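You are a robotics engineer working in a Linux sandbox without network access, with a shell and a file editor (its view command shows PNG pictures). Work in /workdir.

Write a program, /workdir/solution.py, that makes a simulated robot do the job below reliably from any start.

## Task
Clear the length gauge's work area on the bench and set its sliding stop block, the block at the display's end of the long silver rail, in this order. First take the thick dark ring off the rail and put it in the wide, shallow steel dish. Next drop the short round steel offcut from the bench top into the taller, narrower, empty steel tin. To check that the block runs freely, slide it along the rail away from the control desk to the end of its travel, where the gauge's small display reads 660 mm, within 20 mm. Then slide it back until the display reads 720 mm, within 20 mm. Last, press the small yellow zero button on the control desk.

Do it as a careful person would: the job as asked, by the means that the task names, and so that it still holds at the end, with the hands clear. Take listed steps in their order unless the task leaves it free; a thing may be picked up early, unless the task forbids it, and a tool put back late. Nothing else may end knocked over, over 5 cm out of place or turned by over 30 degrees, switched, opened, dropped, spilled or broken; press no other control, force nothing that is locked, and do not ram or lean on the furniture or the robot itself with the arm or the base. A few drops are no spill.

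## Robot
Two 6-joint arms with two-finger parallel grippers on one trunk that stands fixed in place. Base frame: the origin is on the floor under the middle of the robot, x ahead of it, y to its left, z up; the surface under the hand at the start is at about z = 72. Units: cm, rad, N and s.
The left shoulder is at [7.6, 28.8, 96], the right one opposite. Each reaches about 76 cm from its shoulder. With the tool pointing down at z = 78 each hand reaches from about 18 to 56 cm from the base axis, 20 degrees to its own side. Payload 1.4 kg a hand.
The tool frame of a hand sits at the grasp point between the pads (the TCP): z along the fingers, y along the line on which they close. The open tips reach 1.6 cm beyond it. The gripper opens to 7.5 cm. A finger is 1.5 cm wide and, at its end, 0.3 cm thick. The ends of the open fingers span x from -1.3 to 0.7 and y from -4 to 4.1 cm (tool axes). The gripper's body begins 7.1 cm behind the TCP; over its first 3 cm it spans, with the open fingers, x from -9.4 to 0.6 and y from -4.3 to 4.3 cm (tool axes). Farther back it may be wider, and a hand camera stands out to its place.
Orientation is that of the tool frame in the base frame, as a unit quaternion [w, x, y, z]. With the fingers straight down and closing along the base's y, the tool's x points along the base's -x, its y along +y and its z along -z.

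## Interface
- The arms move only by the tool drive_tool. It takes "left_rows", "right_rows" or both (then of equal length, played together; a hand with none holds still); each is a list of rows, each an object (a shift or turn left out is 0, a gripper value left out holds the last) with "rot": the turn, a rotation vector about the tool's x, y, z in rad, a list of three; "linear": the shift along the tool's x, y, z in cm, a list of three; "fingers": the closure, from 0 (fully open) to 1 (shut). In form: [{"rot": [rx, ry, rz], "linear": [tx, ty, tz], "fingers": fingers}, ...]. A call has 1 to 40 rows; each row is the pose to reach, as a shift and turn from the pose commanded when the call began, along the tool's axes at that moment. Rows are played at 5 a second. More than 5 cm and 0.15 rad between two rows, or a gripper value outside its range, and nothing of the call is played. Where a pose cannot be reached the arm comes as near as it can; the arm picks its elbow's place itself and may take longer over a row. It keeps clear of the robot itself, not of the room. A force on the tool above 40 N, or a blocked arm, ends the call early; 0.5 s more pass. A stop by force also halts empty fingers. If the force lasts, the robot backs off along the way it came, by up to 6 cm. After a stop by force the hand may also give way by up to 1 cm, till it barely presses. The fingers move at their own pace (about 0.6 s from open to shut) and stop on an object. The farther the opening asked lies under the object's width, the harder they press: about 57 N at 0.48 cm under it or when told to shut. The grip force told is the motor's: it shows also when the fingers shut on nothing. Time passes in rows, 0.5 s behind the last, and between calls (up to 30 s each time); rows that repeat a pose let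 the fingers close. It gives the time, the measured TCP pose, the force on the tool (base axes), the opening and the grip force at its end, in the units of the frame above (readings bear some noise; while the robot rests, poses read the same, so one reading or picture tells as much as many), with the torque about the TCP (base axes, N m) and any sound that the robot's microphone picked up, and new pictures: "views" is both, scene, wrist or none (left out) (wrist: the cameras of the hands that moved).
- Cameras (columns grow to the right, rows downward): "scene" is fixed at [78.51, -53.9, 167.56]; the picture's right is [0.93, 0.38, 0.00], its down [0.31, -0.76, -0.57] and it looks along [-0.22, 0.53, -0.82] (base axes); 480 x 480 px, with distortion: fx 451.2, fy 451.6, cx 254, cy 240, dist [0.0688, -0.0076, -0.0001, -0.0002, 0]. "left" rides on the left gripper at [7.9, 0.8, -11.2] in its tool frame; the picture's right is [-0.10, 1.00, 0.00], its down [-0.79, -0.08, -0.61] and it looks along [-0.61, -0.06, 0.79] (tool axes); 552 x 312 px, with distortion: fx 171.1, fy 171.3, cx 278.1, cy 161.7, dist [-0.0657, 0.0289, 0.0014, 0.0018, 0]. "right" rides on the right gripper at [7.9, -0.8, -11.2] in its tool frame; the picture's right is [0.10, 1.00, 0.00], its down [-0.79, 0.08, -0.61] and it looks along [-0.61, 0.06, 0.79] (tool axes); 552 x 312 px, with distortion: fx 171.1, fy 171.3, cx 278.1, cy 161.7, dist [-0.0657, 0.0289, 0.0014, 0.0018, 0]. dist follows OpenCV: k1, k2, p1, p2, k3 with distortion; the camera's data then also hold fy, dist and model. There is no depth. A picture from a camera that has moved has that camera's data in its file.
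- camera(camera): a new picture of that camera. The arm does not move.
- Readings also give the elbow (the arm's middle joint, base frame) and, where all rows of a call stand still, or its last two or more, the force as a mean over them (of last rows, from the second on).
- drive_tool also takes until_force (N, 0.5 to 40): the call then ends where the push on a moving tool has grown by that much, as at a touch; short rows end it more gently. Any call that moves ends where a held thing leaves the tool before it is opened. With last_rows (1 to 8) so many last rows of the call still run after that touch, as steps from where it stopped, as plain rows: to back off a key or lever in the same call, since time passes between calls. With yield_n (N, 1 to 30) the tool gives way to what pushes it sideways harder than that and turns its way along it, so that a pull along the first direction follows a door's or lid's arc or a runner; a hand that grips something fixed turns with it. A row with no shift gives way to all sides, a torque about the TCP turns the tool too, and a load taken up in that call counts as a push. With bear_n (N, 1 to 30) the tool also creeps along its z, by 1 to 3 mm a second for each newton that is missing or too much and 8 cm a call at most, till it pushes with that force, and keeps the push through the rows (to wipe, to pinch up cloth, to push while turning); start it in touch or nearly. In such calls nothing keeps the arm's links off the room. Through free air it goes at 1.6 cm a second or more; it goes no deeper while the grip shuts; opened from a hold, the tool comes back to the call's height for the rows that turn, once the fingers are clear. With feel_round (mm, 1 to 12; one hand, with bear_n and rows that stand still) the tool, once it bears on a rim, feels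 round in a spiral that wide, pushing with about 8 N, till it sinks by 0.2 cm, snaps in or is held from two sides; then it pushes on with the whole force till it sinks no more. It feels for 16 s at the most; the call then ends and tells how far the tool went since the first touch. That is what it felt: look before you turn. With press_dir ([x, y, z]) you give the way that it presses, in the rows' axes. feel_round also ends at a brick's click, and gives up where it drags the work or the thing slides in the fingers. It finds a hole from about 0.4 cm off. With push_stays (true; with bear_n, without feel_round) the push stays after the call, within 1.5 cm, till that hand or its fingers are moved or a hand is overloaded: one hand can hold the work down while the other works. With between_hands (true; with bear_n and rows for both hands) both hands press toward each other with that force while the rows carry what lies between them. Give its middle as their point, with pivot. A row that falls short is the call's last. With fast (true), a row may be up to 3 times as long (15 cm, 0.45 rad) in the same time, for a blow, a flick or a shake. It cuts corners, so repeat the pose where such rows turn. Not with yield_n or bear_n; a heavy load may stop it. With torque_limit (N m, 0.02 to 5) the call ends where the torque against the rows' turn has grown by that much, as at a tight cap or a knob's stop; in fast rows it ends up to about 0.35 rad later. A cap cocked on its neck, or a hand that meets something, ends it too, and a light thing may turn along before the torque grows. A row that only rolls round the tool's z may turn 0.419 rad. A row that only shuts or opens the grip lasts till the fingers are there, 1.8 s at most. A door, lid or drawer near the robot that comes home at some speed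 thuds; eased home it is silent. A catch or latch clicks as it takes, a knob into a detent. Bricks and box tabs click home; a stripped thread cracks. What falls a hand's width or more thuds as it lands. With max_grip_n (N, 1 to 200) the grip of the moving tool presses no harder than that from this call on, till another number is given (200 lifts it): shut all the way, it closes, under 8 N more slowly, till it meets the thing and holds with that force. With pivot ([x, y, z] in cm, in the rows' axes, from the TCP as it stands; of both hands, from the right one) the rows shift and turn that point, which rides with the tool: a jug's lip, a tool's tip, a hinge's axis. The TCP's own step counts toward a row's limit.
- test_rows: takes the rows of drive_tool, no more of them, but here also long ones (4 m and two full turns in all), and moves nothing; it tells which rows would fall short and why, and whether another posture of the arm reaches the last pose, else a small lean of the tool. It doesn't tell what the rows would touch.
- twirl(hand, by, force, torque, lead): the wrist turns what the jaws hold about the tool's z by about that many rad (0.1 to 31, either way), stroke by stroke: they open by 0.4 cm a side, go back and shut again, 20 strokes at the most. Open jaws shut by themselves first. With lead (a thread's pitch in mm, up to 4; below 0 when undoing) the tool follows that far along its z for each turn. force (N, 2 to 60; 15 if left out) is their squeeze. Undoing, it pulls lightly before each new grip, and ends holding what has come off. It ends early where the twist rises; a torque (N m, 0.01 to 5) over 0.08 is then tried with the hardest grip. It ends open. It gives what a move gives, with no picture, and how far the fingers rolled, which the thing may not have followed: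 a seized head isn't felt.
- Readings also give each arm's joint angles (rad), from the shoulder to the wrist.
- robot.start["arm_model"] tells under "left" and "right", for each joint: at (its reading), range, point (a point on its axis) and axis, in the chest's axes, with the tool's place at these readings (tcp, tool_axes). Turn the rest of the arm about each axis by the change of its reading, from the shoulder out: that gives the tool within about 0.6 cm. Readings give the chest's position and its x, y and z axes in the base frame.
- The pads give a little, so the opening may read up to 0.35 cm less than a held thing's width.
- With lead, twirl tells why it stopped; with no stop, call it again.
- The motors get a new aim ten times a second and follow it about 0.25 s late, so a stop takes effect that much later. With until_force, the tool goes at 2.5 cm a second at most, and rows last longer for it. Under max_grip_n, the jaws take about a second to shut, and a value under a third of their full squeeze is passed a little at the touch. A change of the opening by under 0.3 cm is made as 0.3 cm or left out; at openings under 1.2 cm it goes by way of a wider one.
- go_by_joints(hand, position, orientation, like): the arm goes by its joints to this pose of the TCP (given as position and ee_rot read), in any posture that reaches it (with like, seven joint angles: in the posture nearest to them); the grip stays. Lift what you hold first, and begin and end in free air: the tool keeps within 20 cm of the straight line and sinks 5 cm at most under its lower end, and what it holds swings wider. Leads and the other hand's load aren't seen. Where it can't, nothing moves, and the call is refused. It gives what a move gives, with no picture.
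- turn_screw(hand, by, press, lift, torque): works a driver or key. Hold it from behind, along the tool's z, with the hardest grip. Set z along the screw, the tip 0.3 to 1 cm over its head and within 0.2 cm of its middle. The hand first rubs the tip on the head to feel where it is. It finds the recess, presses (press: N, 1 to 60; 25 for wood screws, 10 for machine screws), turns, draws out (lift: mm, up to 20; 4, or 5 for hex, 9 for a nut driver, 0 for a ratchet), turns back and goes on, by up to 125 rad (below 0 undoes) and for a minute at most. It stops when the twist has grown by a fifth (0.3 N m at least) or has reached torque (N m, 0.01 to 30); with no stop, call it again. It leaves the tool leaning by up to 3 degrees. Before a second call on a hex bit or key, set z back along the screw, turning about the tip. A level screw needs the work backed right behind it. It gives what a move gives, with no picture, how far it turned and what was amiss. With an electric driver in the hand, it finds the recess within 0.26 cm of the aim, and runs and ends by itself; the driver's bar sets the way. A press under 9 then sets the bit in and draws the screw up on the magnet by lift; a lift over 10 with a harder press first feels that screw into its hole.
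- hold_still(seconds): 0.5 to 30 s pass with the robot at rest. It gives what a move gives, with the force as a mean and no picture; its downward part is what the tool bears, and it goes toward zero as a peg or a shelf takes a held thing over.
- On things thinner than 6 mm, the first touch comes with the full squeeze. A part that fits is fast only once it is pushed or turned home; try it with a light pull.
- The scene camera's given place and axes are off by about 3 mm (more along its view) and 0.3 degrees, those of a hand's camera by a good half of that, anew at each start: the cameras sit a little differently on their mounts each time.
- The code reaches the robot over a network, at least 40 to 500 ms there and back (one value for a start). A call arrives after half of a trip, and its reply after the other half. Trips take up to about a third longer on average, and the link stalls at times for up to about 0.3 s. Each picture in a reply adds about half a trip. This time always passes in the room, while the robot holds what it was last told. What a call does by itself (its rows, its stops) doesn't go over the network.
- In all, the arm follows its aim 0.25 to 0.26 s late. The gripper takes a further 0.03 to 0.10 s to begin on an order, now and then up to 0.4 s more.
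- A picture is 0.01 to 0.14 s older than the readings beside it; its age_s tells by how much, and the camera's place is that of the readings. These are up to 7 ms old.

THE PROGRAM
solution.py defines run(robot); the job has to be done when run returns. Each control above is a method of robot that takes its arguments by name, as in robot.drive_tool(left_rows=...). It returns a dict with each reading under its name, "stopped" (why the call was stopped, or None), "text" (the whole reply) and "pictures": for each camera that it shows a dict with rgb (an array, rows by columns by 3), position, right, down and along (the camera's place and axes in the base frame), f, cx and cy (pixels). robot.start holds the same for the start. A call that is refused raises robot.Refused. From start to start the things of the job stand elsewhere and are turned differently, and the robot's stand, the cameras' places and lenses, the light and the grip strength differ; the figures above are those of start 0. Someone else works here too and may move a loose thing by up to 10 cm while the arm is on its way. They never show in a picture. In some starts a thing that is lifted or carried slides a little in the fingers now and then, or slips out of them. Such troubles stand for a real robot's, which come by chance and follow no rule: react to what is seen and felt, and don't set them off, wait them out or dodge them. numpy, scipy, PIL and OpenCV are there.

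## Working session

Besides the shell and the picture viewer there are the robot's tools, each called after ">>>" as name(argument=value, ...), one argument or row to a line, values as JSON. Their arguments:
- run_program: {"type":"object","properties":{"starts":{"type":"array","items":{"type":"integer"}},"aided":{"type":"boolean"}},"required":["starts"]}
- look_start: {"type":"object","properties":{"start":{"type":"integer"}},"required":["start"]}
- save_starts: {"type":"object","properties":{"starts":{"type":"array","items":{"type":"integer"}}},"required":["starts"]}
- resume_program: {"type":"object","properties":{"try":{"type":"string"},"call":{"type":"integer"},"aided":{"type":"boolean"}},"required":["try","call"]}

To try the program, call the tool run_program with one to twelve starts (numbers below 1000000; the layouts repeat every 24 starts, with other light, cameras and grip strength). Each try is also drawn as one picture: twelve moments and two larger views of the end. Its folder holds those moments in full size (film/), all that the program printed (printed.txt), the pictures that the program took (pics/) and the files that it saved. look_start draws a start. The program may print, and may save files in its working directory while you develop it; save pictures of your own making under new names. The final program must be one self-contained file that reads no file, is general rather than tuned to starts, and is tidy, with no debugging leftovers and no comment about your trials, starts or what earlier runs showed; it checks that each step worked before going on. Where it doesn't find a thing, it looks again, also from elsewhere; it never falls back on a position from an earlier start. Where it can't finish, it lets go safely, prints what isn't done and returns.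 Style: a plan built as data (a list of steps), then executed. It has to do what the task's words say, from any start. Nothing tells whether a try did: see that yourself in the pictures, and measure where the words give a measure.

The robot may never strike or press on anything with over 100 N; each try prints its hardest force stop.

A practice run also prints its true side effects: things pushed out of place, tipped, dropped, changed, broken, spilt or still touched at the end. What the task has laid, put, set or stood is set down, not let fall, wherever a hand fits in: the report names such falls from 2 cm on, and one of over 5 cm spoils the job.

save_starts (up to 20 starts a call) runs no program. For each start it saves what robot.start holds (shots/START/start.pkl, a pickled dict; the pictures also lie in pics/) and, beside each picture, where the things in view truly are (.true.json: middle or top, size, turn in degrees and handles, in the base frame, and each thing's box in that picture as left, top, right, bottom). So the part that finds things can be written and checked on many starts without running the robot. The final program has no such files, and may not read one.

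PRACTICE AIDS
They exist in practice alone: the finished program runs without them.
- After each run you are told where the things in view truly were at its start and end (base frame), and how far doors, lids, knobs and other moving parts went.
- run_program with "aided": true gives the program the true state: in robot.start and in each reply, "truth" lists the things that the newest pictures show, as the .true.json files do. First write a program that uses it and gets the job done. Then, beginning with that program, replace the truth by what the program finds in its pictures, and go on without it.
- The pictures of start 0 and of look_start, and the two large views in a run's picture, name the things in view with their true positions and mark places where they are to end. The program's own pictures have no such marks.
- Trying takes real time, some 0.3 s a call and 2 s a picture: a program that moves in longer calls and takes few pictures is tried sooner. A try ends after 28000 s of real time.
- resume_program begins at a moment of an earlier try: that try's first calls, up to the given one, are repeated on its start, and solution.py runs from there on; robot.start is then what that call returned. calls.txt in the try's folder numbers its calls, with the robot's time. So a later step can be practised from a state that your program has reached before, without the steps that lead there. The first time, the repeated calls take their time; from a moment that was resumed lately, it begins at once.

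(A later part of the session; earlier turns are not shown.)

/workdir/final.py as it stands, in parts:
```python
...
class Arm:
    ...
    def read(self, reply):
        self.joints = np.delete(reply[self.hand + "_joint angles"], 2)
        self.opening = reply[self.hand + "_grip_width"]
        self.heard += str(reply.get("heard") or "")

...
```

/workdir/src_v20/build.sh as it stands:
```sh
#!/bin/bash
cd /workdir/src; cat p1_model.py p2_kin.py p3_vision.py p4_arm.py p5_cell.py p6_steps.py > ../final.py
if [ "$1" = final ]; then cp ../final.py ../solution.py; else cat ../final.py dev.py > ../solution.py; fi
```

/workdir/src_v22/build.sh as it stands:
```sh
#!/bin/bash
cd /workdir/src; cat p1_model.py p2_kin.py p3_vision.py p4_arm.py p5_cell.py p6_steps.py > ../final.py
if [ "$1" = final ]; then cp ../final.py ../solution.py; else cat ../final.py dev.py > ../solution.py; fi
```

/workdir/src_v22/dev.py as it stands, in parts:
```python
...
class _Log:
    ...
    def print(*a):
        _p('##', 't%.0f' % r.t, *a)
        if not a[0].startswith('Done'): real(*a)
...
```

```bash
cd /workdir/src; cat p4_arm.py p5_cell.py
```

```text
# ---------------------------------------------------------------- moving an arm

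JOINT_STIFFNESS = np.array([80.0, 80.0, 80.0, 20.0, 20.0, 20.0])  # N m per rad
# How far a joint's aim must lead it against friction, when it turns down and when it turns up.
USUAL_LEAD = np.radians([[-0.15, -1.0, -0.5, -0.35, -0.25, -0.25], [0.15, 0.7, 0.5, 0.35, 0.25, 0.25]])
LEAD_RANGE = np.radians([0.5, 1.2, 1.5, 1.2, 0.8, 0.8])
LONGEST_SPAN = 51.15
CLOSE_ENOUGH = 0.25
# What sets the true tool pose off the one read: offsets of the six joints, then a turn and a shift of the tool.
USUAL_OFFSETS = np.r_[np.radians([0.0, 0.7, -0.7, 1.5, 0.0, -1.0]), np.zeros(6)]
OFFSET_SPREAD = np.r_[np.radians([0.8, 0.5, 1.0, 3.0, 1.2, 2.2, 0.4, 0.4, 0.4]), 0.55, 0.55, 0.55]
POSTURE_SPREAD = np.r_[np.radians([0.2, 0.2, 0.2, 0.6, 0.5, 0.4, 0.35, 0.35, 0.35]), 0.35, 0.35, 0.35]

# A thing in the hand: its middle and its own axis, in tool axes, and its width between the fingers.
Held = namedtuple("Held", "name middle axis width")


class Arm:
    """One soft arm, steered joint by joint with its friction and its load allowed for."""

    def __init__(self, robot, hand):
        self.robot, self.hand, self.side = robot, hand, SIDES[hand]
        self.limits = np.delete(robot.start["arm_model"][hand]["range"], 2, 0)
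        self.leads = USUAL_LEAD.copy()
        self.lead = np.zeros(6)
        self.error = np.eye(4)  # the true tool pose is the one read, times this
        self.offsets = USUAL_OFFSETS.copy()
        self.doubt = 1.0  # the share of their spread that the offsets are still unsure by
        self.held = None
        self.heard = ""
        self.read(robot.start)
        self.aim = self.joints

    def read(self, reply):
        self.joints = np.delete(reply[self.hand + "_joint angles"], 2)
        self.opening = reply[self.hand + "_grip_width"]
        self.heard += str(reply.get("heard") or "")

    @property
    def pose(self):
        return chain(self.side, self.joints)[0]

    @property
    def rest(self):
        """The joint angles at which the arm is clear of the bench, of the other arm and of the scene camera."""
        axes = tool_axes(1.05 * self.side, 1.45, 0.0)
        return joints_for(self.side, frame(axes, arm_base(self.side) - 27.0 * axes[:, 0] + 3.0 * UP))[0]

    @property
    def load(self):
        return (KINDS[self.held.name].weight if self.held else 0.0) * UP

    @property
    def resting(self):
        return np.abs(self.joints - self.rest).max() < 0.1

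    def reaches(self, poses):
        """Whether the arm reaches each of the poses, and its span there."""
        q, span = joints_for(self.side, poses)
        within = (q > self.limits[:, 0] + 0.08) & (q < self.limits[:, 1] - 0.08)
        return within.all(-1) & (span < LONGEST_SPAN), span

    def parts(self, whole):
        """Point clouds (base frame) of what hides things from its own camera, or of the whole arm."""
        pose, joints = chain(self.side, self.joints)
        parts = hand_parts(self.side, self.opening)[:5 if whole else 4]
        if self.held:
            parts.append(ball(self.held.middle, 1.15 * KINDS[self.held.name].radius))
        parts = [apply(pose, part) for part in parts]
        joints = np.vstack([joints, apply(pose, [[-TOOL_ACROSS, 0.0, -22.0]])])
        links = [np.vstack([ball(a, r), ball(b, r)]) for a, b, r in zip(joints, joints[1:], (4.5, 4.5, 7.0))]
        return parts + links if whole else parts

    def slopes(self, q):
        """How the tool turns and shifts, in its own axes, with each joint and with each offset of its own."""
        poses = chain(self.side, q + 1e-4 * np.eye(7, 6))[0]
        return np.c_[1e4 * as_vector(np.linalg.inv(poses[6]) @ poses[:6]).T, np.eye(6)]

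    def give(self, q, force):
        """How far the joints give when the tool exerts this force (N, base axes)."""
        return 0.01 * force @ chain(self.side, q)[0][:3, :3] @ self.slopes(q)[3:, :6] / JOINT_STIFFNESS

    def expect_error(self):
        """Reckon the error of the tool's pose in this posture; gives its covariance."""
        slopes = self.slopes(self.joints)
        self.error = displacement(slopes @ self.offsets)
        return slopes * ((self.doubt * OFFSET_SPREAD) ** 2 + POSTURE_SPREAD ** 2) @ slopes.T

    def learn_offsets(self):
        """Take over what the error that was just seen tells of the offsets."""
        seen, slopes = self.error, self.slopes(self.joints)
        gain = (slopes * (self.doubt * OFFSET_SPREAD) ** 2).T @ np.linalg.inv(self.expect_error())
        self.offsets += gain @ (as_vector(seen) - as_vector(self.error))
        self.error, self.doubt = seen, 0.35

    def jump(self, q):
        """Go by the joints through free air. This also sets the commanded pose afresh."""
        pose = chain(self.side, q)[0]
        self.read(self.robot.go_by_joints(
            hand=self.hand, position=pose[:3, 3].tolist(), like=np.insert(q, 2, 0.0).tolist(),
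            orientation=np.roll(Rotation.from_matrix(pose[:3, :3]).as_quat(), 1).tolist()))
        self.aim, self.lead = q, np.zeros(6)

    def take_up(self):
        """Make the commanded pose known again after a move that ended short of it."""
        aim = joints_for(self.side, shifted(self.pose, 0.5 * UP))[0] + self.give(self.joints, self.load)
        try:
            self.jump(aim)
        except self.robot.Refused:
            self.aim = self.joints + self.give(self.joints, self.load)

    def drive(self, aims, closure=None):
        steps = np.linalg.inv(chain(self.side, self.aim)[0]) @ chain(self.side, np.array(aims))[0]
        rows = [{"linear": step[:3, 3].tolist(), "rot": Rotation.from_matrix(step[:3, :3]).as_rotvec().tolist()}
                for step in steps]
        if closure is not None:
            rows = [dict(row, fingers=closure) for row in rows]
        reply = self.robot.drive_tool(**{self.hand + "_rows": rows})
        self.read(reply)
        self.aim = aims[-1]
        lost = self.held and abs(self.opening - self.held.width) > 0.8
        if lost:
            self.held = None
        if reply["stopped"] or "out of reach" in reply["text"]:
            self.take_up()
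        if lost or reply["stopped"]:
            raise Interrupted("the thing slipped out of the hand" if lost else reply["stopped"])

    def sweep(self, corners):
        """Lead the aim through these pairs of joint angles and pace (cm a row), in as few calls as may be."""
        aims = [self.aim]
        for end, pace in corners:
            poses = chain(self.side, np.linspace(aims[-1], end, 9))[0]
            rows = 8 * max(length(np.diff(poses[:, :3, 3], axis=0)).max() / pace,
                           angle_between(poses[1:], poses[:-1]).max() / 0.125)
            aims += list(np.linspace(aims[-1], end, int(rows) + 2)[1:])
        aims = aims[1:] + aims[-1:]
        while aims:
            turns = angle_between(chain(self.side, np.array(aims[:40]))[0], chain(self.side, self.aim)[0])
            count = np.sum(np.maximum.accumulate(turns) < 2.6)
            self.drive(aims[:count])
            aims = aims[count:]

    def go(self, legs, settle=0, learn=True, force=None):
        """Move straight in joint space through pairs of joint angles and pace, then correct up to settle times.

        The tool exerts the force; without one, it bears its load.
        """
        force = self.load if force is None else force
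        for _ in range(settle + 1):
            corners, start = [], self.joints
            for goal, pace in legs:
                way, turning = (goal > start).astype(int), np.abs(goal - start) > 0.002
                self.lead = np.where(turning, self.leads[way, range(6)], self.lead)
                corners += [(q + self.lead + self.give(q, force), pace) for q in (start, goal)]
                start = goal
            self.sweep(corners)
            if learn:
                self.leads[way, range(6)] += turning * (goal - self.joints)
                self.leads = np.clip(self.leads, USUAL_LEAD - LEAD_RANGE, USUAL_LEAD + LEAD_RANGE)
            if length((self.pose - chain(self.side, goal)[0])[:3, 3]) < CLOSE_ENOUGH:
                break
            legs = legs[-1:]

    def lean(self, force):
        """Exert this force (N, base axes) on top of the present one."""
        self.sweep([(self.aim + self.give(self.joints, force), 0.6)])

    def grip(self, opening):
        self.drive([self.aim] * 4, float(np.clip(1 - opening / FULL_OPENING, 0, 1)))


# ---------------------------------------------------------------- knowing where things are

SCENE_SPREAD = np.diag([0.005] * 3 + [0.35] * 3) ** 2
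CLOSE_SPREAD = np.diag([0.014] * 3 + [0.25] * 3) ** 2
MOVED_AT_MOST = 13.0
Choice = namedtuple("Choice", "cost poses opening")


class Cell:
    """The robot, and what it knows of the gauge and of the things on the bench."""

    def __init__(self, robot):
        self.robot = robot
        self.arms = [Arm(robot, hand) for hand in SIDES]
        self.gauge = None  # from the gauge's frame to the base frame
        self.places = {}  # where the foot of each thing was last seen
        self.tilts = {}  # the turns about x and y of the things that may have fallen over
        self.earlier_scene = None  # from before the thing at hand was touched
        self.mistaken = {name: [] for name in KINDS}  # places that a closer look did not confirm

    @property
    def carrier(self):
        return next((arm for arm in self.arms if arm.held), None)

    def pose_of(self, arm):
        return np.linalg.inv(self.gauge) @ arm.pose @ arm.error

    def base_of(self, arm):
        return apply(np.linalg.inv(self.gauge), [arm_base(arm.side)])[0]

    def lie_of(self, name):
        return np.r_[self.places[name], self.tilts.get(name, [])]

    def vessel_of(self, name):
        return next((vessel for vessel in VESSELS if name in SMALL_THINGS and vessel in self.places
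                     and length((self.places[name] - self.places[vessel])[:2]) < VESSELS[vessel].inner_radius), None)

    def solids(self, *without):
        """Boxes and posts of the gauge and of the things, without these boxes and named things."""
        boxes, posts = [box for box in BOXES if box not in without], list(POSTS)
        for name, (x, y, z) in self.places.items():
            if name not in without:
                posts.append((x, y, KINDS[name].radius, z + KINDS[name].height))
                if name == "block":
                    boxes.append(tuple(np.add(BLOCK_BOX, (0, 0, y, y, 0))))
        return boxes, posts

    def visible_edges(self, view):
        """The fixed edges and those of the things that a picture should show."""
        def shown(edges, *own):
            return edges[view.shows(edges[:, :3], self.solids(*own))]

        things = [shown(outline(name, self.lie_of(name), view.eye), name) for name in self.places]
        fixed = [shown(GAUGE_EDGES, *REST_BOXES), shown(BENCH_EDGES)]
        return np.vstack(fixed), np.vstack([np.zeros((0, 7))] + things)

    def in_sight(self, view, name):
        """Whether a picture would show the thing, if it is where it was last seen."""
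        edges = outline(name, self.lie_of(name), view.eye, 18)
        return view.shows(edges[:, :3], self.solids(name, self.vessel_of(name))).mean() > 0.7

    def picture(self, camera):
        return self.robot.camera(camera=camera)["pictures"][camera]

    def scene_view(self):
        parts = [part for arm in self.arms for part in arm.parts(whole=True)]
        view = View(self.picture("scene"), np.linalg.inv(self.gauge), parts)
        view.align(*self.visible_edges(view), view.pose, SCENE_SPREAD, [2.5])
        return view

    def hand_view(self, arm, close=False):
        """A picture from the hand, from which its true pose is learnt; close trusts what was learnt last."""
        spread = CLOSE_SPREAD if close else arm.expect_error()
        view = View(self.picture(arm.hand), self.pose_of(arm) @ np.linalg.inv(arm.pose), arm.parts(whole=False))
        self.correct(arm, view, spread)
        return view

    def correct(self, arm, view, spread):
        blurs = [3.0, 2.0] if spread is CLOSE_SPREAD else [6.0, 4.5, 3.0]
        correction, view.quality = view.align(*self.visible_edges(view), self.pose_of(arm), spread, blurs)
        arm.error = arm.error @ displacement(correction)

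    def possible_places(self, view, name, vessel, within, fallen):
        """The places in a picture where the thing could be: in the vessel, else on the bench or on the gauge.

        A fallen thing may lie on any part of the gauge, or in the dish.
        """
        def on(level):
            places = view.places_on(level, kind.height)
            return places[length((places - self.places[name])[:, :2]) < within] if within else places

        def on_floor(vessel):
            floor, radius = VESSELS[vessel]
            places = on(floor)
            return places[length((places - self.places[vessel])[:, :2]) < radius - kind.radius + 0.5]

        kind = KINDS[name]
        if name == "block":
            return vectors(0.0, np.arange(TRAVEL_END - 1, 1, 0.1), RAIL)
        if vessel:
            return on_floor(vessel)
        found = [on_floor("dish")] if fallen and "dish" in self.places else []
        boxes, posts = self.solids(name, name == "tin" and "dish", *SMALL_THINGS)
        for support in [(*BENCH_AREA, BENCH)] + (BOXES if fallen else [RAIL_BOX] if name == "ring" else []):
            places = on(support[-1])
            places = places[inside(places, support)]
            room = distance(places + 0.1 * UP, [box for box in boxes if box[-1] > support[-1]], posts, horizon=9.0)
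            found.append(places[room > (0.3 if fallen else 0.8 * kind.radius)])
        places = np.vstack(found)
        return places[np.min([length((places - self.base_of(arm))[:, :2]) for arm in self.arms], 0) < 75]

    def find(self, view, name, vessel=None, within=None, fallen=False):
        """Look for a thing in a picture, within so many cm of its last place; note its place if it is seen."""
        place, fit = view.search(name, self.possible_places(view, name, vessel, within, fallen),
                                 self.solids(name, "dish" if fallen else vessel),
                                 [] if within else self.mistaken[name], fallen)
        # Less will do in a vessel, among new edges, and where the best place far and wide is the old one.
        expected = vessel or view.earlier or (
            fit and within == MOVED_AT_MOST and length(place - self.places[name]) < 1.0)
        seen = fit >= KINDS[name].sure * (0.7 if expected else 1.0)
        if seen:
            self.forget(name)
            self.places[name] = place[:3]
            if fallen:
                self.tilts[name] = place[3:]
        return seen

    def forget(self, name):
        self.places.pop(name, None)
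        self.tilts.pop(name, None)

    def doubt(self, name):
        self.mistaken[name].append(self.places[name])
        self.forget(name)

    def follow(self, view, name):
        """Look for a thing where it was, then as far off as it may have been moved."""
        fallen = name in self.tilts
        return (self.find(view, name, within=1.5 if fallen else 1.0, fallen=fallen)
                or self.find(view, name, within=MOVED_AT_MOST))

    def refresh(self):
        """Bring the places of the upright things that the scene camera sees up to date; gives their names."""
        view = self.scene_view()
        return [name for name in list(self.places)
                if name not in self.tilts and self.in_sight(view, name) and self.follow(view, name)]

    def sight(self, arm, name, close=False):
        """Look at a thing from the hand, to learn where it is from there. Tells whether its place can be trusted."""
        view = self.hand_view(arm, close)
        hidden = name == "button" or (name in self.tilts and not self.in_sight(view, name))
        seen = not hidden and self.follow(view, name)
        self.correct(arm, view, CLOSE_SPREAD)
        if seen:
            self.find(view, name, within=1.0, fallen=name in self.tilts)
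        if close and view.quality > 0.6:
            arm.learn_offsets()
        return seen or ((hidden or name == "block") and view.quality > 0.5)

    def lookouts(self):
        """Take each hand in turn to places high over the bench; yields the arm at each."""
        for arm in self.arms:
            for azimuth, reach in ((0.0, 30.0), (-0.7, 32.0), (-0.5, 48.0), (0.0, 48.0), (0.6, 36.0)):
                axes = tool_axes(azimuth * arm.side, np.radians(80.0), 0.0)
                out = vectors(np.cos(azimuth * arm.side), np.sin(azimuth * arm.side), 0.0)
                self.clear_for(arm)
                self.rise(arm)
                arm.go([(joints_for(arm.side, frame(axes, arm_base(arm.side) + reach * out - 3.0 * UP))[0], 3.0)])
                yield arm

    def find_gauge(self):
        """Find the gauge in the scene camera's picture, else from the hands."""
        for arm in itertools.chain([None], self.lookouts()):
            parts = arm.parts(whole=False) if arm else [part for a in self.arms for part in a.parts(whole=True)]
            view = View(self.picture(arm.hand if arm else "scene"), np.eye(4), parts)
            gauge = find_gauge(view)
            if gauge is not None:
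                view.pose = np.linalg.inv(gauge) @ view.pose
                pivot, spread = (np.linalg.inv(gauge) @ arm.pose, arm.expect_error()) if arm else (view.pose, SCENE_SPREAD)
                if view.align(*self.visible_edges(view), pivot, spread, [3.0])[1] > 0.45:
                    self.gauge = gauge
                    return
        raise Failed("the gauge was not found")

    def seek(self, *names):
        """Look for things all over the bench: in the scene picture, and failing that from the hands.

        Where the scene has changed, a small thing is looked for in any pose.
        """
        self.clear_for(self.carrier)
        for arm in itertools.chain([None], self.lookouts()):
            view = self.hand_view(arm) if arm else self.scene_view()
            new = view.since(self.earlier_scene) if self.earlier_scene and not arm else None
            names = [name for name in names if not (new and name in SMALL_THINGS and self.find(new, name, fallen=True))
                     and not self.find(view, name)]
            if not names:
                return
        raise NotFound(f"the {names[0]} was not found")

    def locate(self, *names):
        """Make sure of the places of these things."""
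        if not all(name in self.places for name in names):
            self.clear_for(self.carrier)
        seen = self.refresh()
        if not set(names) <= set(seen):
            self.seek(*(name for name in names if name not in seen))

    # ------------------------------------------------------------ choosing poses and ways

    def as_read(self, arm, poses):
        return self.gauge @ poses @ np.linalg.inv(arm.error)

    def clearance(self, arm, poses, opening, held=None, touch=(), into=None):
        """At each pose, the room round the fingers, round the rest of the hand, and to the walls and the robot.

        The fingers may touch the bench and the boxes or things in touch, and may enter the vessel into.
        """
        parts = hand_parts(arm.side, opening)
        load = [ball(held.middle, KINDS[held.name].radius)] if held else []
        fingers, rest = apply(poses, np.vstack(parts[:2] + load)), apply(poses, np.vstack(parts[2:]))
        hoops = [(*self.places[into][:2], VESSELS[into].inner_radius, KINDS[into].radius,
                  BENCH + KINDS[into].height)] if into else []
        near = distance(fingers, *self.solids(into, *touch), hoops)
        far = np.minimum(distance(rest, *self.solids(into), hoops), rest[..., 2] - BENCH)
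        walls = distance(np.concatenate([fingers, rest], -2), WALL_BOXES, [])
        return near.min(-1), far.min(-1), np.minimum(walls.min(-1), distance(apply(self.gauge, rest), *ROBOT_BODY).min(-1))

    def stances(self, arm, targets, pitches, yaws=(0,), rolls=(0,)):
        """All pairs of a target and tool axes with these angles (degrees), and a small cost for the awkward ones."""
        index, pitch, yaw, roll = (a.ravel() for a in np.meshgrid(range(len(targets)), pitches, yaws, rolls))
        targets = np.asarray(targets, float)[index]
        to = targets - self.base_of(arm)
        axes = tool_axes(np.arctan2(to[:, 1], to[:, 0]) + np.radians(yaw), np.radians(pitch), np.radians(roll))
        return targets, axes, 0.0004 * yaw ** 2 + 0.002 * np.abs(roll)

    def choose(self, arm, poses, cost, opening, steady, **allowed):
        """The cheapest row of poses (n, k, 4, 4) that the arm reaches with room to spare, or None.

        With steady, a turn from the hand's present orientation costs too.
        """
        reached, span = arm.reaches(self.as_read(arm, poses))
        cost = cost + 2.0 * np.maximum(span.max(1) - 50.0, 0) ** 2
        if steady:
            cost = cost + 1.5 * angle_between(poses[:, 0], self.pose_of(arm))
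        order = np.flatnonzero(reached.all(1) & np.isfinite(cost))
        order, best = order[np.argsort(cost[order])[:900]], None
        while len(order):
            batch, order = order[:60], order[60:]
            near, *far = np.min(self.clearance(arm, poses[batch], opening, **allowed), 2)
            far = np.minimum(*far)
            total = cost[batch] + 4.0 * np.maximum(1.3 - near, 0) ** 2 + 1.2 * np.maximum(2.8 - far, 0) ** 2
            total[(near < -0.1) | (far < 0.2)] = np.inf
            if total.min() < (best.cost if best else np.inf):
                best = Choice(total.min(), poses[batch[total.argmin()]], opening)
                order = order[cost[order] < best.cost]
        return best

    def move(self, arm, *poses, pace=1.2, **how):
        arm.go([(joints_for(arm.side, self.as_read(arm, pose))[0], pace) for pose in poses], **how)

    def travel(self, arm, goal):
        """Take the hand to these joint angles over whatever is in the way, and no higher than it needs to.

        A load is drawn in toward the robot where that keeps it over the open bench.
        """
        def raised(q, level, reach=np.inf):
            pose = chain(arm.side, q)[0]
            lift, back = max(level - pose[2, 3], 0.0), (arm_base(arm.side) - pose[:3, 3]) * [1, 1, 0]
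            pose = shifted(pose, max(1 - reach / length(back), 0.0) * back)
            lifted = [shifted(pose, lift * (UP + share * back / length(back))) for share in (0.0, 0.25, 0.6)]
            return joints_for(arm.side, next((p for p in lifted if joints_for(arm.side, p)[1] < 50.8), lifted[-1]))[0]

        def merit(way):
            read = np.array([chain(arm.side, np.linspace(a, b, 25))[0] for a, b in zip(way, way[1:])])
            legs = np.linalg.inv(self.gauge) @ read @ arm.error
            aloft, track = np.concatenate(legs[1:-1]), np.concatenate(legs)[:, :3, 3]
            near, far, walls = np.min(self.clearance(arm, aloft, arm.opening, held=arm.held), 1)
            room = min(3.5, aloft[:, 2, 3].min() - 5.0 - BENCH, near, far) + min(walls, 1.0)
            if not arm.held:
                return room
            below = track * [1, 1, 0] + BENCH * UP
            hazard = 1.2 - np.maximum(distance(below, *self.solids(), horizon=7.0), 0) / 7.0
            hazard[(below[:, 0] > RAIL_BOX[0]) | ~inside(below, BENCH_AREA, -6.0)] = 3.0
            risk = length(np.diff(track, axis=0)) @ (hazard * (track[:, 2] - BENCH))[1:]
            return room - 0.0005 * risk - (not arm.reaches(read[2])[0].all())

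        reaches = [(np.inf, np.inf)] + [(a, b) for a in (56.0, 50.0, 44.0, 38.0) for b in (a, np.inf) if arm.held]
        ways = [[arm.joints, raised(arm.joints, level), raised(arm.joints, level, a), raised(goal, level, b),
                 raised(goal, level), goal] for level in np.arange(78.0, 102.0, 2.0) for a, b in reaches]
        way = max(ways, key=merit)
        paces = np.minimum([1.8, 3.0, 3.0, 3.0, 1.5], 2.0 if arm.held else np.inf)
        legs = [(to, pace) for at, to, pace in zip(way, way[1:], paces) if np.abs(to - at).max() > 0.002]
        if legs:
            arm.go(legs)

    def rise(self, arm):
        """Take the hand up to a height at which nothing is in its way."""
        pose = arm.pose
        if pose[2, 3] < 91.0:
            back = (arm_base(arm.side) - pose[:3, 3]) * [1, 1, 0]
            pose = shifted(pose, (93.0 - pose[2, 3]) * UP + back * max(0.0, 1 - 66.0 / length(back)))
            arm.go([(joints_for(arm.side, pose)[0], 2.0)])

    def clear_for(self, arm):
        """Put all arms but this one to rest."""
        for other in self.arms:
            if other is arm or other.resting:
                continue
            if self.gauge is None:
                other.jump(other.rest)
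            else:
                self.travel(other, other.rest)

    def hover(self, arm, name, pose):
        """Go to this pose and look at the thing. Tells whether it is there."""
        self.travel(arm, joints_for(arm.side, self.as_read(arm, pose))[0])
        in_scene = name in self.refresh()
        if self.sight(arm, name):
            return True
        if name in KINDS:
            if in_scene and name in SMALL_THINGS and any(length(place - self.places[name]) < 1.0 for place in self.mistaken[name]):
                return True
            self.doubt(name)
            self.seek(name)
        return False

    def approach(self, arm, name, plan, high, low):
        """Bring the hand to low cm over the first pose that plan(steady) chooses for the named thing.

        It looks from high cm over it, plans anew and looks again from low. Gives the choice, fitted
        to the last look, or None if the thing is not there or is out of reach.
        """
        self.clear_for(arm)
        looked, hidden_at = False, np.inf
        for _ in range(8):
            choice = plan(looked)
            if choice is None:
                return None
            if not arm.held and abs(arm.opening - choice.opening) > 0.3:
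                arm.grip(choice.opening)
            over, here = shifted(choice.poses[0], high * UP), self.pose_of(arm)
            if not looked or length((over - here)[:3, 3]) > 3.5 or angle_between(over, here) > 0.3:
                looked = self.hover(arm, name, over)
                if not looked:
                    return None
                continue
            before = self.places.get(name, np.zeros(3))
            self.move(arm, over, shifted(choice.poses[0], low * UP), settle=1)
            # A thing that is twice seen from above, but not from low, is only hidden from there.
            seen = self.sight(arm, name, close=True) or length(before - hidden_at) < 0.5
            moved = self.places.get(name, np.zeros(3)) - before
            if seen and length(moved) < 1.0:
                poses = shifted(choice.poses, moved)
                if length((shifted(poses[0], low * UP) - self.pose_of(arm))[:2, 3]) > CLOSE_ENOUGH:
                    self.move(arm, shifted(poses[0], low * UP), settle=1)
                return choice._replace(poses=poses)
            self.move(arm, over)
            looked, hidden_at = False, before
        return None
```

```bash
cd /workdir/src; cat p6_steps.py
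```

```text
# ---------------------------------------------------------------- taking and stowing things

RELAY_COST = 8.0  # of setting a thing down and taking it up anew


def cheapest(choices):
    return min((choice for choice in choices if choice), key=lambda choice: choice.cost, default=None)


def handiest(cell, name, plan):
    """The arm for which plan(arm) costs least."""
    choices = [(choice.cost, arm.side, arm) for arm in cell.arms for choice in [plan(arm)] if choice]
    if not choices:
        raise OutOfReach(f"the {name} is out of reach")
    return min(choices)[2]


def pose_of_thing(cell, name):
    return tilted_poses(name, np.r_[cell.places[name], cell.tilts.get(name, (0.0, 0.0))])


def plan_grasp(cell, arm, name, steady):
    """A grasp across the thing, as steep as the reach allows, with the fingertips on its support.

    Its poses are one in which the fingers come down clear of what stands by, one over that, and the grasp itself.
    """
    kind, place = KINDS[name], cell.places[name]
    allowed = dict(touch=[name] + [box for box in BOXES if abs(box[-1] - place[2]) < 0.01], into=cell.vessel_of(name))
    targets, axes, cost = cell.stances(arm, [place], np.r_[24:50:2, 50:91:5], range(-30, 31, 6),
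                                       (0, -8, 8, -16, 16, -30, 30, -45, 45, -60, 60, -75, 75, -90, 90))
    slope, pitch = np.abs(axes[:, 2, 1]), np.degrees(np.arcsin(-axes[:, 2, 2]))
    cost = np.where(slope < 0.27, cost + 25 * slope ** 2 + 0.02 * np.abs(pitch - 72), np.inf)
    if name in cell.tilts:
        skew = (axes[:, :, 1] @ pose_of_thing(cell, name)[:3, 2]) ** 2
        cost += 12.0 * skew * (1 - skew) + skew
    across = np.cross(UP, axes[:, :, 1])
    choices = []
    for slack, aside in ((1.2, 0.0), (0.7, 0.0), (0.7, 0.35), (0.7, -0.35)):
        opening = min(2 * (kind.radius + slack + 0.3 * (name in cell.tilts)), FULL_OPENING)
        origins = targets - axes @ [0.0, 0.0, 0.45] + aside * across
        origins[:, 2] = place[2] - (axes[:, 2] @ np.vstack(hand_parts(arm.side, opening)[:2]).T).min(1)
        poses = frame(axes, origins)
        lenses = apply(poses, [LENS]) + np.outer([kind.height, 7.0], UP)
        hidden = blocked(place + kind.height / 2 * UP, lenses, *cell.solids(name), shrink=-0.5) @ [0.7, 3.0]
        choices.append(cell.choose(arm, np.stack([poses, shifted(poses, 7.0 * UP)], 1),
                                   cost + hidden + 1.2 - slack + 5 * abs(aside), opening, steady, **allowed))
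    grasp = cheapest(choices)
    if grasp is None:
        return None
    steps = np.linspace(-1.5, 1.5, 11)
    entries = shifted(grasp.poses[0], np.outer(steps, np.cross(UP, grasp.poses[0][:3, 1])))
    near, *far = cell.clearance(arm, entries, grasp.opening, **allowed)
    merit = np.minimum(near, 1.1) + np.minimum(np.minimum(*far), 1.5) - 0.25 * np.abs(steps)
    entry = entries[np.argmax(np.where(arm.reaches(cell.as_read(arm, entries))[0], merit, -np.inf))]
    return grasp._replace(poses=np.array([entry, shifted(entry, 7.0 * UP), grasp.poses[0]]))


def held_at(cell, name, pose, width):
    """How the thing sits in a hand that closes on it at this pose."""
    seat = np.linalg.inv(pose) @ pose_of_thing(cell, name)
    by_faces = abs(width - KINDS[name].height) < abs(width - 2 * KINDS[name].radius)
    axis = np.array([0.0, 1.0, 0.0]) if by_faces else seat[:3, 2] * [1, 1e-3, 1]
    return Held(name, seat[:3, 3] * [1, 0, 1], axis / length(axis), width)


def plan_set_down(cell, arm, held, spots, steady, into=None, spot_cost=lambda spots: 0.0):
    """A pose in which the held thing stands on one of the spots, about as level as this grasp lets it."""
    yaws, rolls = (range(-24, 25, 6), (0, -12, 12)) if into else ((0,), (0,))
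    targets, axes, cost = cell.stances(arm, spots, range(30, 91, 4), yaws, rolls)
    tilt = np.arccos(np.minimum(np.abs(axes[:, 2] @ held.axis), 1.0))
    poses = frame(axes, targets + middle_height(held.name, tilt)[:, None] * UP - axes @ held.middle)
    tilt -= tilt.min()
    cost = cost + 8 * np.minimum(tilt, 0.8) ** 2 + spot_cost(targets)
    return cell.choose(arm, np.stack([poses, shifted(poses, 8.0 * UP)], 1), cost, held.width + 1.4, steady,
                       held=held, into=into, touch=[held.name])


def plan_stow(cell, arm, held, vessel, steady):
    """A pose to let go: on the floor of the dish, or with the fingertips inside the mouth of the tin."""
    middle = cell.places[vessel] * [1, 1, 0]
    if vessel == "dish":
        back = (cell.base_of(arm) - middle) * [1, 1, 0]
        spots = [middle + by * back / length(back) + VESSELS[vessel].floor * UP for by in (0.0, 1.0, 2.0)]
        return plan_set_down(cell, arm, held, spots, steady, vessel, lambda at: 0.3 * length((at - middle)[:, :2]))
    mouth = middle + (BENCH + KINDS[vessel].height) * UP
    targets, axes, cost = cell.stances(arm, [mouth], range(42, 91, 4), (0, -12, 12), (0, -30, 30))
    choices = []
    for depth, across in itertools.product((2.4, 1.6), (-0.3, -1.2)):
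        origins = targets - axes @ [across, 0.0, -0.3]
        origins[:, 2] = mouth[2] - depth - axes[:, 2] @ held.middle
        poses = frame(axes, origins)
        choices.append(cell.choose(arm, np.stack([poses, shifted(poses, 8.0 * UP)], 1), cost + 2.4 - depth,
                                   held.width + 1.0, steady, held=held, into=vessel, touch=[held.name]))
    return cheapest(choices)


def plan_relay(cell, arm, target):
    """A pose that sets the held thing on a free spot of the bench, handy for the arm nearest to the target."""
    helper = min((cell.base_of(other) for other in cell.arms), key=lambda base: length(base - target))
    spots = vectors(*np.meshgrid(np.arange(-46, -7, 3.0), np.arange(-60, 40, 3.0)), BENCH).reshape(-1, 3)
    solids = cell.solids(arm.held.name)

    def spot_cost(at):
        crowding = np.maximum(10.0 - distance(at, *solids, horizon=10.0), 0)
        return 0.15 * crowding ** 2 + 0.1 * np.maximum(np.abs(length((at - helper)[:, :2]) - 38.0) - 8.0, 0)

    spots = spots[distance(spots, *solids, horizon=6.0) > 5.5]
    return plan_set_down(cell, arm, arm.held, spots, False, spot_cost=spot_cost)


def pick(cell, name, vessel):
    """Take the thing with the arm that best suits both the grasp and the vessel."""
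    def both(arm):
        grasp = plan_grasp(cell, arm, name, False)
        stowing = grasp and plan_stow(cell, arm, held_at(cell, name, grasp.poses[2], widths[0]), vessel, False)
        return grasp and grasp._replace(cost=grasp.cost + min(stowing.cost if stowing else np.inf, RELAY_COST))

    kind = KINDS[name]
    widths = [2 * kind.radius] + [kind.height] * (name in cell.tilts)
    arm = handiest(cell, name, both)
    low = 2 * middle_height(name, length(cell.tilts.get(name, np.zeros(2)))) + 0.6
    choice = cell.approach(arm, name, lambda steady: plan_grasp(cell, arm, name, steady), 7.0, low)
    if choice is None:
        return
    entry, above, grasp = choice.poses
    cell.move(arm, shifted(entry, 0.8 * UP), pace=0.8, settle=1, learn=False)
    cell.move(arm, shifted(entry, 0.3 * UP), grasp, pace=0.5, learn=False, force=-0.5 * UP)
    if (cell.pose_of(arm) - grasp)[2, 3] < 0.5 * kind.height:
        arm.grip(0.0)
        if min(abs(arm.opening - width) for width in widths) < 0.45:
            arm.held = held_at(cell, name, cell.pose_of(arm), arm.opening)
            cell.forget(name)
        else:
            arm.grip(choice.opening)
    cell.move(arm, shifted(entry, 1.5 * UP), above)
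    if not arm.held:
        cell.doubt(name)


def let_go(cell, arm, choice, onto_support):
    """Lower the held thing, let its support take its weight if it has one, open and rise."""
    pose, held = choice.poses[0], arm.held
    cell.move(arm, shifted(pose, 0.8 * UP), pace=0.8)
    cell.move(arm, pose, pace=0.6, learn=False, force=np.zeros(3) if onto_support else None)
    arm.held = None
    cell.places[held.name] = apply(pose, [held.middle])[0] * [1, 1, 0] + BENCH * UP
    arm.grip(choice.opening)
    cell.move(arm, choice.poses[1])


def set_aside(cell, arm, target):
    choice = plan_relay(cell, arm, target)
    if choice is None:
        raise Failed(f"there is no free spot for the {arm.held.name}")
    cell.travel(arm, joints_for(arm.side, cell.as_read(arm, choice.poses[1]))[0])
    cell.hand_view(arm)
    let_go(cell, arm, choice, True)


def put(cell, arm, vessel):
    """Put the held thing into the vessel, or on the bench if this grasp cannot; tells whether it went in."""
    held = arm.held
    direct = plan_stow(cell, arm, held, vessel, False)
    if direct is None or direct.cost > RELAY_COST:
        set_aside(cell, arm, cell.places[vessel])
        return False
    low = 4.2 if vessel == "dish" else 4.5
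    choice = cell.approach(arm, vessel, lambda steady: plan_stow(cell, arm, held, vessel, steady), 8.0, low)
    if choice is None:
        return False
    let_go(cell, arm, choice, vessel == "dish")
    return True


def lies_in(cell, arm, name, vessel):
    """After letting go: whether the thing is seen in the vessel or, if that hides it, nowhere round it."""
    place = cell.places.pop(name)
    view = cell.hand_view(arm)
    cell.places[name] = place
    return cell.find(view, name, vessel) or not cell.find(view, name, within=20.0)


def stow(cell, name, vessel):
    """Move a loose thing into a vessel, taking it up again whenever it is missed, lost or set aside."""
    cell.clear_for(None)
    cell.earlier_scene, lost_over_vessel = cell.scene_view(), False
    for _ in range(16):
        arm = cell.carrier
        try:
            if arm is None:
                cell.locate(vessel, name)
                pick(cell, name, vessel)
            elif put(cell, arm, vessel) and lies_in(cell, arm, name, vessel):
                return cell.forget(name)
        except Interrupted as reason:
            print(f"Trying the {name} again: {reason}")
            lost_over_vessel = arm and not arm.held and (
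                length(cell.pose_of(arm)[:2, 3] - cell.places[vessel][:2]) < KINDS[vessel].radius + 4.0)
        except OutOfReach:
            if name not in cell.tilts:
                raise
            cell.doubt(name)
        except NotFound:
            if not lost_over_vessel:
                raise
            print(f"The {name} fell over the {vessel} and is seen nowhere outside it")
            return cell.forget(name)
    raise Failed(f"the {name} did not get into the {vessel}")


# ---------------------------------------------------------------- the block and the button

SLIDING_FORCE = 3.5  # N
HAND_PLAY = 0.2  # how far a pushing hand stays behind its reading


def plan_push(cell, arm, goal, steady):
    """Poses in which the edge of the shut fingers, lying flat, pushes the block's knob to y = goal."""
    start = cell.places["block"][1]
    way = np.sign(goal - start)
    middle = np.array([0.0, (start + goal) / 2, PUSH_LEVEL])
    _, axes, cost = cell.stances(arm, [middle], range(12, 51, 2), range(-18, 19, 6), (-90, -75, 75, 90))
    straight = axes[:, 1, 0] * way > 0
    edge = np.where(straight[:, None], [FINGER_EDGE, 0.0, 0.3], [-1.9, 0.0, 0.3])
    along = np.einsum("nij,nj->ni", axes, np.where(straight[:, None], [0.0, 0.0, 1.0], [0.7, 0.0, 0.7]))
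    normal = np.cross(UP, along)
    normal *= (way * np.sign(normal[:, 1]) / length(normal))[:, None]
    contact = -np.einsum("nij,nj->ni", axes, edge) - KNOB_RADIUS * normal + PUSH_LEVEL * UP
    stops = [(start - 1.3 * way, 0.0), (start - 1.3 * way, 6.0), (goal, 0.0), (goal, 6.0)]
    poses = np.stack([frame(axes, contact + [0.0, y, z]) for y, z in stops], 1)
    cost = np.where(normal[:, 1] * way > 0.75, cost + 5 * normal[:, 0] ** 2, np.inf)
    return cell.choose(arm, poses, cost, 0.0, steady, touch=["block"])


def push(cell, arm, choice, goal):
    """Come down beside the knob, push it along, harder while the hand falls short, and rise clear of it."""
    start, end = choice.poses[0], choice.poses[2]
    stroke = (end - start)[:3, 3]
    way = stroke / length(stroke)
    cell.move(arm, start, pace=0.8, settle=1)
    force = cell.gauge[:3, :3] @ way
    cell.move(arm, *(shifted(start, share * stroke) for share in (1 / 3, 2 / 3, 1)), pace=0.6, learn=False,
              force=SLIDING_FORCE * force)
    for _ in range(2):
        if dot((end - cell.pose_of(arm))[:3, 3], way) > 0.6:
            arm.lean(1.5 * force)
    cell.places["block"] = np.array([0.0, goal, RAIL])
    clear = shifted(end, -2.5 * way)
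    cell.move(arm, clear, shifted(clear, 6.0 * UP))


def slide(cell, reading):
    """Push the block until the display shows this reading; at the end of its travel, push it onto its stop."""
    goal = TRAVEL_END + (reading - END_READING) / 10
    for attempt in range(7):
        try:
            cell.clear_for(None)
            cell.locate("block")
            off = goal - cell.places["block"][1]
            if abs(off) < 0.8 + 0.1 * attempt:
                return
            aim = goal + np.sign(off) * (HAND_PLAY + 1.1 * (reading == END_READING))
            arm = handiest(cell, "block", lambda arm: plan_push(cell, arm, aim, False))
            choice = cell.approach(arm, "block", lambda steady: plan_push(cell, arm, aim, steady), 6.0, 2.5)
            if choice:
                push(cell, arm, choice, goal)
        except Interrupted as reason:
            print(f"Trying the block again: {reason}")
    raise Failed(f"the block did not get to {reading:.0f} mm")


def plan_press(cell, arm, steady):
    """A steep pose with the tips of the shut fingers on the middle of the zero button."""
    top = np.array([*ZERO_BUTTON[:2], ZERO_BUTTON[3]])
    targets, axes, cost = cell.stances(arm, [top], range(36, 77, 2), (0, -8, 8), (-90, -60, -30, 0, 30, 60, 90))
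    poses = frame(axes, targets - axes @ [0.0, 0.0, TIP] + 0.6 * np.abs(axes[:, 2, :1]) * UP)
    cost = cost + 3.0 * (1 + axes[:, 2, 2]) + 1.5 * np.abs(axes[:, 2, 0])
    return cell.choose(arm, np.stack([poses, shifted(poses, 6.0 * UP)], 1), cost, 0.0, steady, touch=[DESK_BOX])


def press_zero(cell):
    """Press the zero button with a growing force until it has clicked and is home."""
    for _ in range(5):
        try:
            arm = handiest(cell, "button", lambda arm: plan_press(cell, arm, False))
            choice = cell.approach(arm, "button", lambda steady: plan_press(cell, arm, steady), 6.0, 1.5)
            if choice is None:
                continue
            arm.heard = ""
            cell.move(arm, shifted(choice.poses[0], -0.4 * UP), pace=0.6, learn=False, force=-UP)
            for _ in range(4):
                if "click" not in arm.heard:
                    arm.lean(-2.0 * UP)
            if "click" in arm.heard:
                arm.lean(-4.0 * UP)
            cell.move(arm, choice.poses[1])
            if "click" in arm.heard:
                return
        except Interrupted as reason:
            print(f"Trying the button again: {reason}")
    raise Failed("the button did not click")


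# ---------------------------------------------------------------- the job


def begin(cell):
    for arm in cell.arms:
        arm.jump(arm.rest)
    cell.find_gauge()
    cell.seek(*KINDS)


def finish(cell):
    """Set down what a hand may still hold, and take both hands clear."""
    for arm in cell.arms:
        if arm.held:
            set_aside(cell, arm, cell.pose_of(arm)[:3, 3])
    cell.clear_for(None)


PLAN = [
    ("find the gauge and the things", begin, ()),
    ("put the ring in the dish", stow, ("ring", "dish")),
    ("drop the offcut into the tin", stow, ("offcut", "tin")),
    ("slide the block to the end of its travel, 660 mm", slide, (660.0,)),
    ("slide the block back to 720 mm", slide, (720.0,)),
    ("press the zero button", press_zero, ()),
]


def run(robot):
    cell = Cell(robot)
    for number, (title, action, arguments) in enumerate(PLAN):
        try:
            action(cell, *arguments)
        except (Failed, Interrupted, robot.Refused) as reason:
            print(f"Stopped: {reason}. Not done: " + "; ".join(step[0] for step in PLAN[number:]))
            break
        print("Done: " + title)
    try:
        finish(cell)
    except (Failed, Interrupted, robot.Refused) as reason:
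        print(f"The hands could not be taken clear: {reason}")
```

```bash
cd /workdir/src; cp -r /workdir/src /workdir/src_v28; ./build.sh final; awk 'length > 120 {print FILENAME": "FNR": "length}' p*.py; python3 -m pyflakes ../final.py 2>&1 | head; python3 - <<'E'
import ast,re
src=open('/workdir/final.py').read()
t=ast.parse(src)
names=set()
for n in ast.walk(t):
    if isinstance(n,(ast.FunctionDef,ast.ClassDef)): names.add(n.name)
    if isinstance(n,ast.Name) and isinstance(n.ctx,ast.Store): names.add(n.id)
    if isinstance(n,ast.arg): names.add(n.arg)
for n in sorted(names):
    if len(re.findall(r'\b'+re.escape(n)+r'\b',src))<2: print('unused',n)
# per-function unused locals/args
for f in ast.walk(t):
    if isinstance(f,ast.FunctionDef):
        st={n.id for n in ast.walk(f) if isinstance(n,ast.Name) and isinstance(n.ctx,ast.Store)}|{a.arg for a in f.args.args}
        ld={n.id for n in ast.walk(f) if isinstance(n,ast.Name) and isinstance(n.ctx,ast.Load)}
        u=st-ld-{'_','self'}
        if u: print(f.name,u)
E
cat dev.py; cat ../tmp/ed.py
```

```text
p3_vision.py: 114: 125
p3_vision.py: 242: 123
p3_vision.py: 307: 121
p5_cell.py: 179: 123
p5_cell.py: 226: 123
p5_cell.py: 321: 131
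python3.13: No module named pyflakes


# ======== development hooks (not part of the final program)
import os, pickle, time, traceback
np.set_printoptions(precision=2, suppress=True, linewidth=190)
_NAMES = {'ring': 'thread ring gauge', 'offcut': 'steel offcut', 'tin': 'scrap tin', 'dish': 'steel parts dish'}
_out = ['']
_T = {}
def _p(*a):
    _out.append(' '.join(str(x) for x in a))
    if len(_out) % 10 == 0: open('log.txt', 'w').write('\n'.join(_out) + '\n')
class _Log:
    def __init__(s, robot): s.r = robot; s.start = robot.start; s.Refused = robot.Refused; s.n = 0; s.t = 0
    def __getattr__(s, n):
        def f(**k):
            o = getattr(s.r, n)(**k); s.n += 1; s.t = o.get('time_s', s.t)
            for t in o.get('truth', []): _T[t['name']] = t
            if o.get('stopped') or o.get('heard'): _p('  !', s.n, o.get('stopped'), o.get('heard'))
            if o.get('stopped') or 'short' in o['text']: _T['notes'] = _T.get('notes', '') + f' !{s.n}'
            if 'short' in o['text']: _p('  !!', s.n, [l for l in o['text'].split('\n') if 'short' in l])
            return o
        return f
_cell = []
_views = []
def _keep(view):
    _views.append(view)
    for v in _views[:-1]:
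        if v is not _cell[0].earlier_scene: v.fields = v.crests = v.image = None
def _wrap(obj, name, after):
    old = obj[name] if isinstance(obj, dict) else getattr(obj, name)
    def new(*a, **k):
        r = old(*a, **k); after(r, *a, **k); return r
    if isinstance(obj, dict): obj[name] = new
    else: setattr(obj, name, new)
_wrap(Cell, '__init__', lambda r, c, robot: _cell.append(c))
def _search(r, view, name, places, solids, doubted, fallen): view.found.append((name, r[0], r[1]))
_wrap(View, 'search', _search)
_wrap(View, '__init__', lambda r, v, *a: setattr(v, 'found', []))
def _hv(view, c, arm, close=False):
    view.tag = f'{c.robot.n}_{arm.hand}'; _keep(view); e = c.pose_of(arm); r = np.linalg.inv(c.gauge) @ arm.pose
    _p(' look', view.tag, 'close' if close else '', 'q%.2f' % view.quality, 'rot', np.degrees(Rotation.from_matrix(arm.error[:3, :3]).as_rotvec()).round(1), 't', (e - r)[:3, 3], 'at', e[:3, 3].round(1))
    view.edges = np.vstack(c.visible_edges(view)); view.state = (dict(c.places), arm.hand, arm.joints, arm.opening, arm.error, arm.held and tuple(arm.held), c.gauge, close)
_wrap(Cell, 'hand_view', _hv)
def _sv(view, c):
    view.tag = f'{c.robot.n}_scene'; _keep(view); view.edges = np.vstack(c.visible_edges(view)); view.state = (dict(c.places), c.gauge)
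_wrap(Cell, 'scene_view', _sv)
_wrap(Cell, 'picture', lambda r, c, cam: _pics.append((c.robot.n, cam, r, [(a.joints, a.opening) for a in c.arms])))
_pics = []
def _find(r, c, view, name, vessel=None, within=None, fallen=False):
    n, p, f = view.found[-1]
    if 'scene' in view.tag and _out[-1].startswith(' scene ' + view.tag): _out[-1] += f' | {name} {f:.2f} {None if p is None else (p if fallen else p[:2]).round(1)}'
    else: _p(' scene ' + view.tag if 'scene' in view.tag else '   find', name, '%.2f' % f, None if p is None else p.round(2))
_wrap(Cell, 'find', _find)
def _go(r, arm, legs, settle=0, learn=True, force=None):
    goal = legs[-1][0]
    g = chain(arm.side, goal)[0]; e = (arm.pose - g)[:3, 3]
    if length(e) > (0.35 if settle else 0.8) or not learn: _p('   go', arm.robot.n, arm.hand, g[:3, 3].round(1), 'err', e, 'dq', np.degrees(arm.joints - goal).round(1), 'settle' * bool(settle), 'touch' * (not learn))
_wrap(Arm, 'go', _go)
_wrap(Arm, 'lean', lambda r, arm, f: _p('   lean', arm.robot.n, f, arm.pose[:3, 3]))
_wrap(Arm, 'grip', lambda r, arm, o: _p('   grip', arm.robot.n, arm.hand, '%.1f' % o, arm.opening))
def _ap(ch, c, arm, name, plan, high, low):
    if ch is None: _p(' APPROACH', name, 'None'); return
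    P = c.as_read(arm, ch.poses); q, sp = joints_for(arm.side, P); n, f, _w = c.clearance(arm, ch.poses[::2][:2 if name in SMALL_THINGS else 1], ch.opening, touch=[name, RAIL_BOX, DESK_BOX], into=name if name in VESSELS else c.vessel_of(name) if name in SMALL_THINGS else None)
    _p(' APPROACH', name, arm.hand, 't%.0f' % c.robot.t, 'cost %.1f' % ch.cost, 'pitch %.0f' % np.degrees(np.arcsin(-ch.poses[0, 2, 2])), 'yaw/roll', np.degrees(q[0, 4:] - [np.pi / 2, 0]).round(), 'span %.1f' % sp.max(), 'room', n, f, 'open %.1f' % ch.opening)
_wrap(Cell, 'approach', _ap)
for _n in ('pick', 'put', 'set_aside', 'lies_in'):
    _wrap(globals(), _n, lambda r, *a, _n=_n: _p(_n.upper(), r, {k: (_T[v]['centre'], _T[v].get('tilt')) for k, v in _NAMES.items() if v in _T and k in ('ring', 'offcut')} or ''))
_run = run
def run(robot):
    global print
    real = print
    def print(*a):
        _p('##', 't%.0f' % r.t, *a)
        if not a[0].startswith('Done'): real(*a)
    t0 = time.process_time(); r = _Log(robot)
    try: _run(r)
    except Exception: print(traceback.format_exc())
    finally:
        print('calls', r.n, 'sim %.0f' % r.t, 'cpu %.0f' % (time.process_time() - t0), 'MB', __import__('resource').getrusage(0).ru_maxrss // 1024, _T.get('notes', ''))
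        open('log.txt', 'w').write('\n'.join(_out) + '\n')
        pickle.dump({'pics': _pics, 'views': [(v.tag, v.pose, v.state, getattr(v, 'found', [])) for v in _views]}, open('log.pkl', 'wb'))
        for v in _views:
            im = v.rgb[:, :, ::-1].copy(); im[v.free == 0, 0] = 130
            for u, w in v.pixels(v.edges[::2, :3]).round().astype(int):
                if 0 <= w < im.shape[0] and 0 <= u < im.shape[1]: im[w, u] = (0, 0, 255)
            for n, p, f in getattr(v, 'found', []):
                if p is not None:
                    for u, w in v.pixels(outline(n, p, v.eye, 36)[:, :3]).round().astype(int):
                        if 0 <= w < im.shape[0] and 0 <= u < im.shape[1]: im[w, u] = (0, 255, 0) if f >= KINDS[n].sure else (255, 0, 255)
            cv2.putText(im, v.tag + ' ' + ' '.join('%s%.2f' % (n[0], f) for n, p, f in getattr(v, 'found', [])), (2, im.shape[0] - 6), 0, .45, (0, 255, 255), 1)
            cv2.imwrite('v%03d_%s.jpg' % (int(v.tag.split('_')[0]), v.tag.split('_')[1]), im, [1, 92])
        print = real
def sub(f,a,b,n=1):
    s=open(f).read(); assert s.count(a)>=1,(f,a); s=s.replace(a,b) if n==0 else s.replace(a,b,n); open(f,'w').write(s)
def between(f,a,b,new):
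    s=open(f).read(); i=s.index(a); j=s.index(b,i) if b else len(s); open(f,'w').write(s[:i]+new+s[j:])
```

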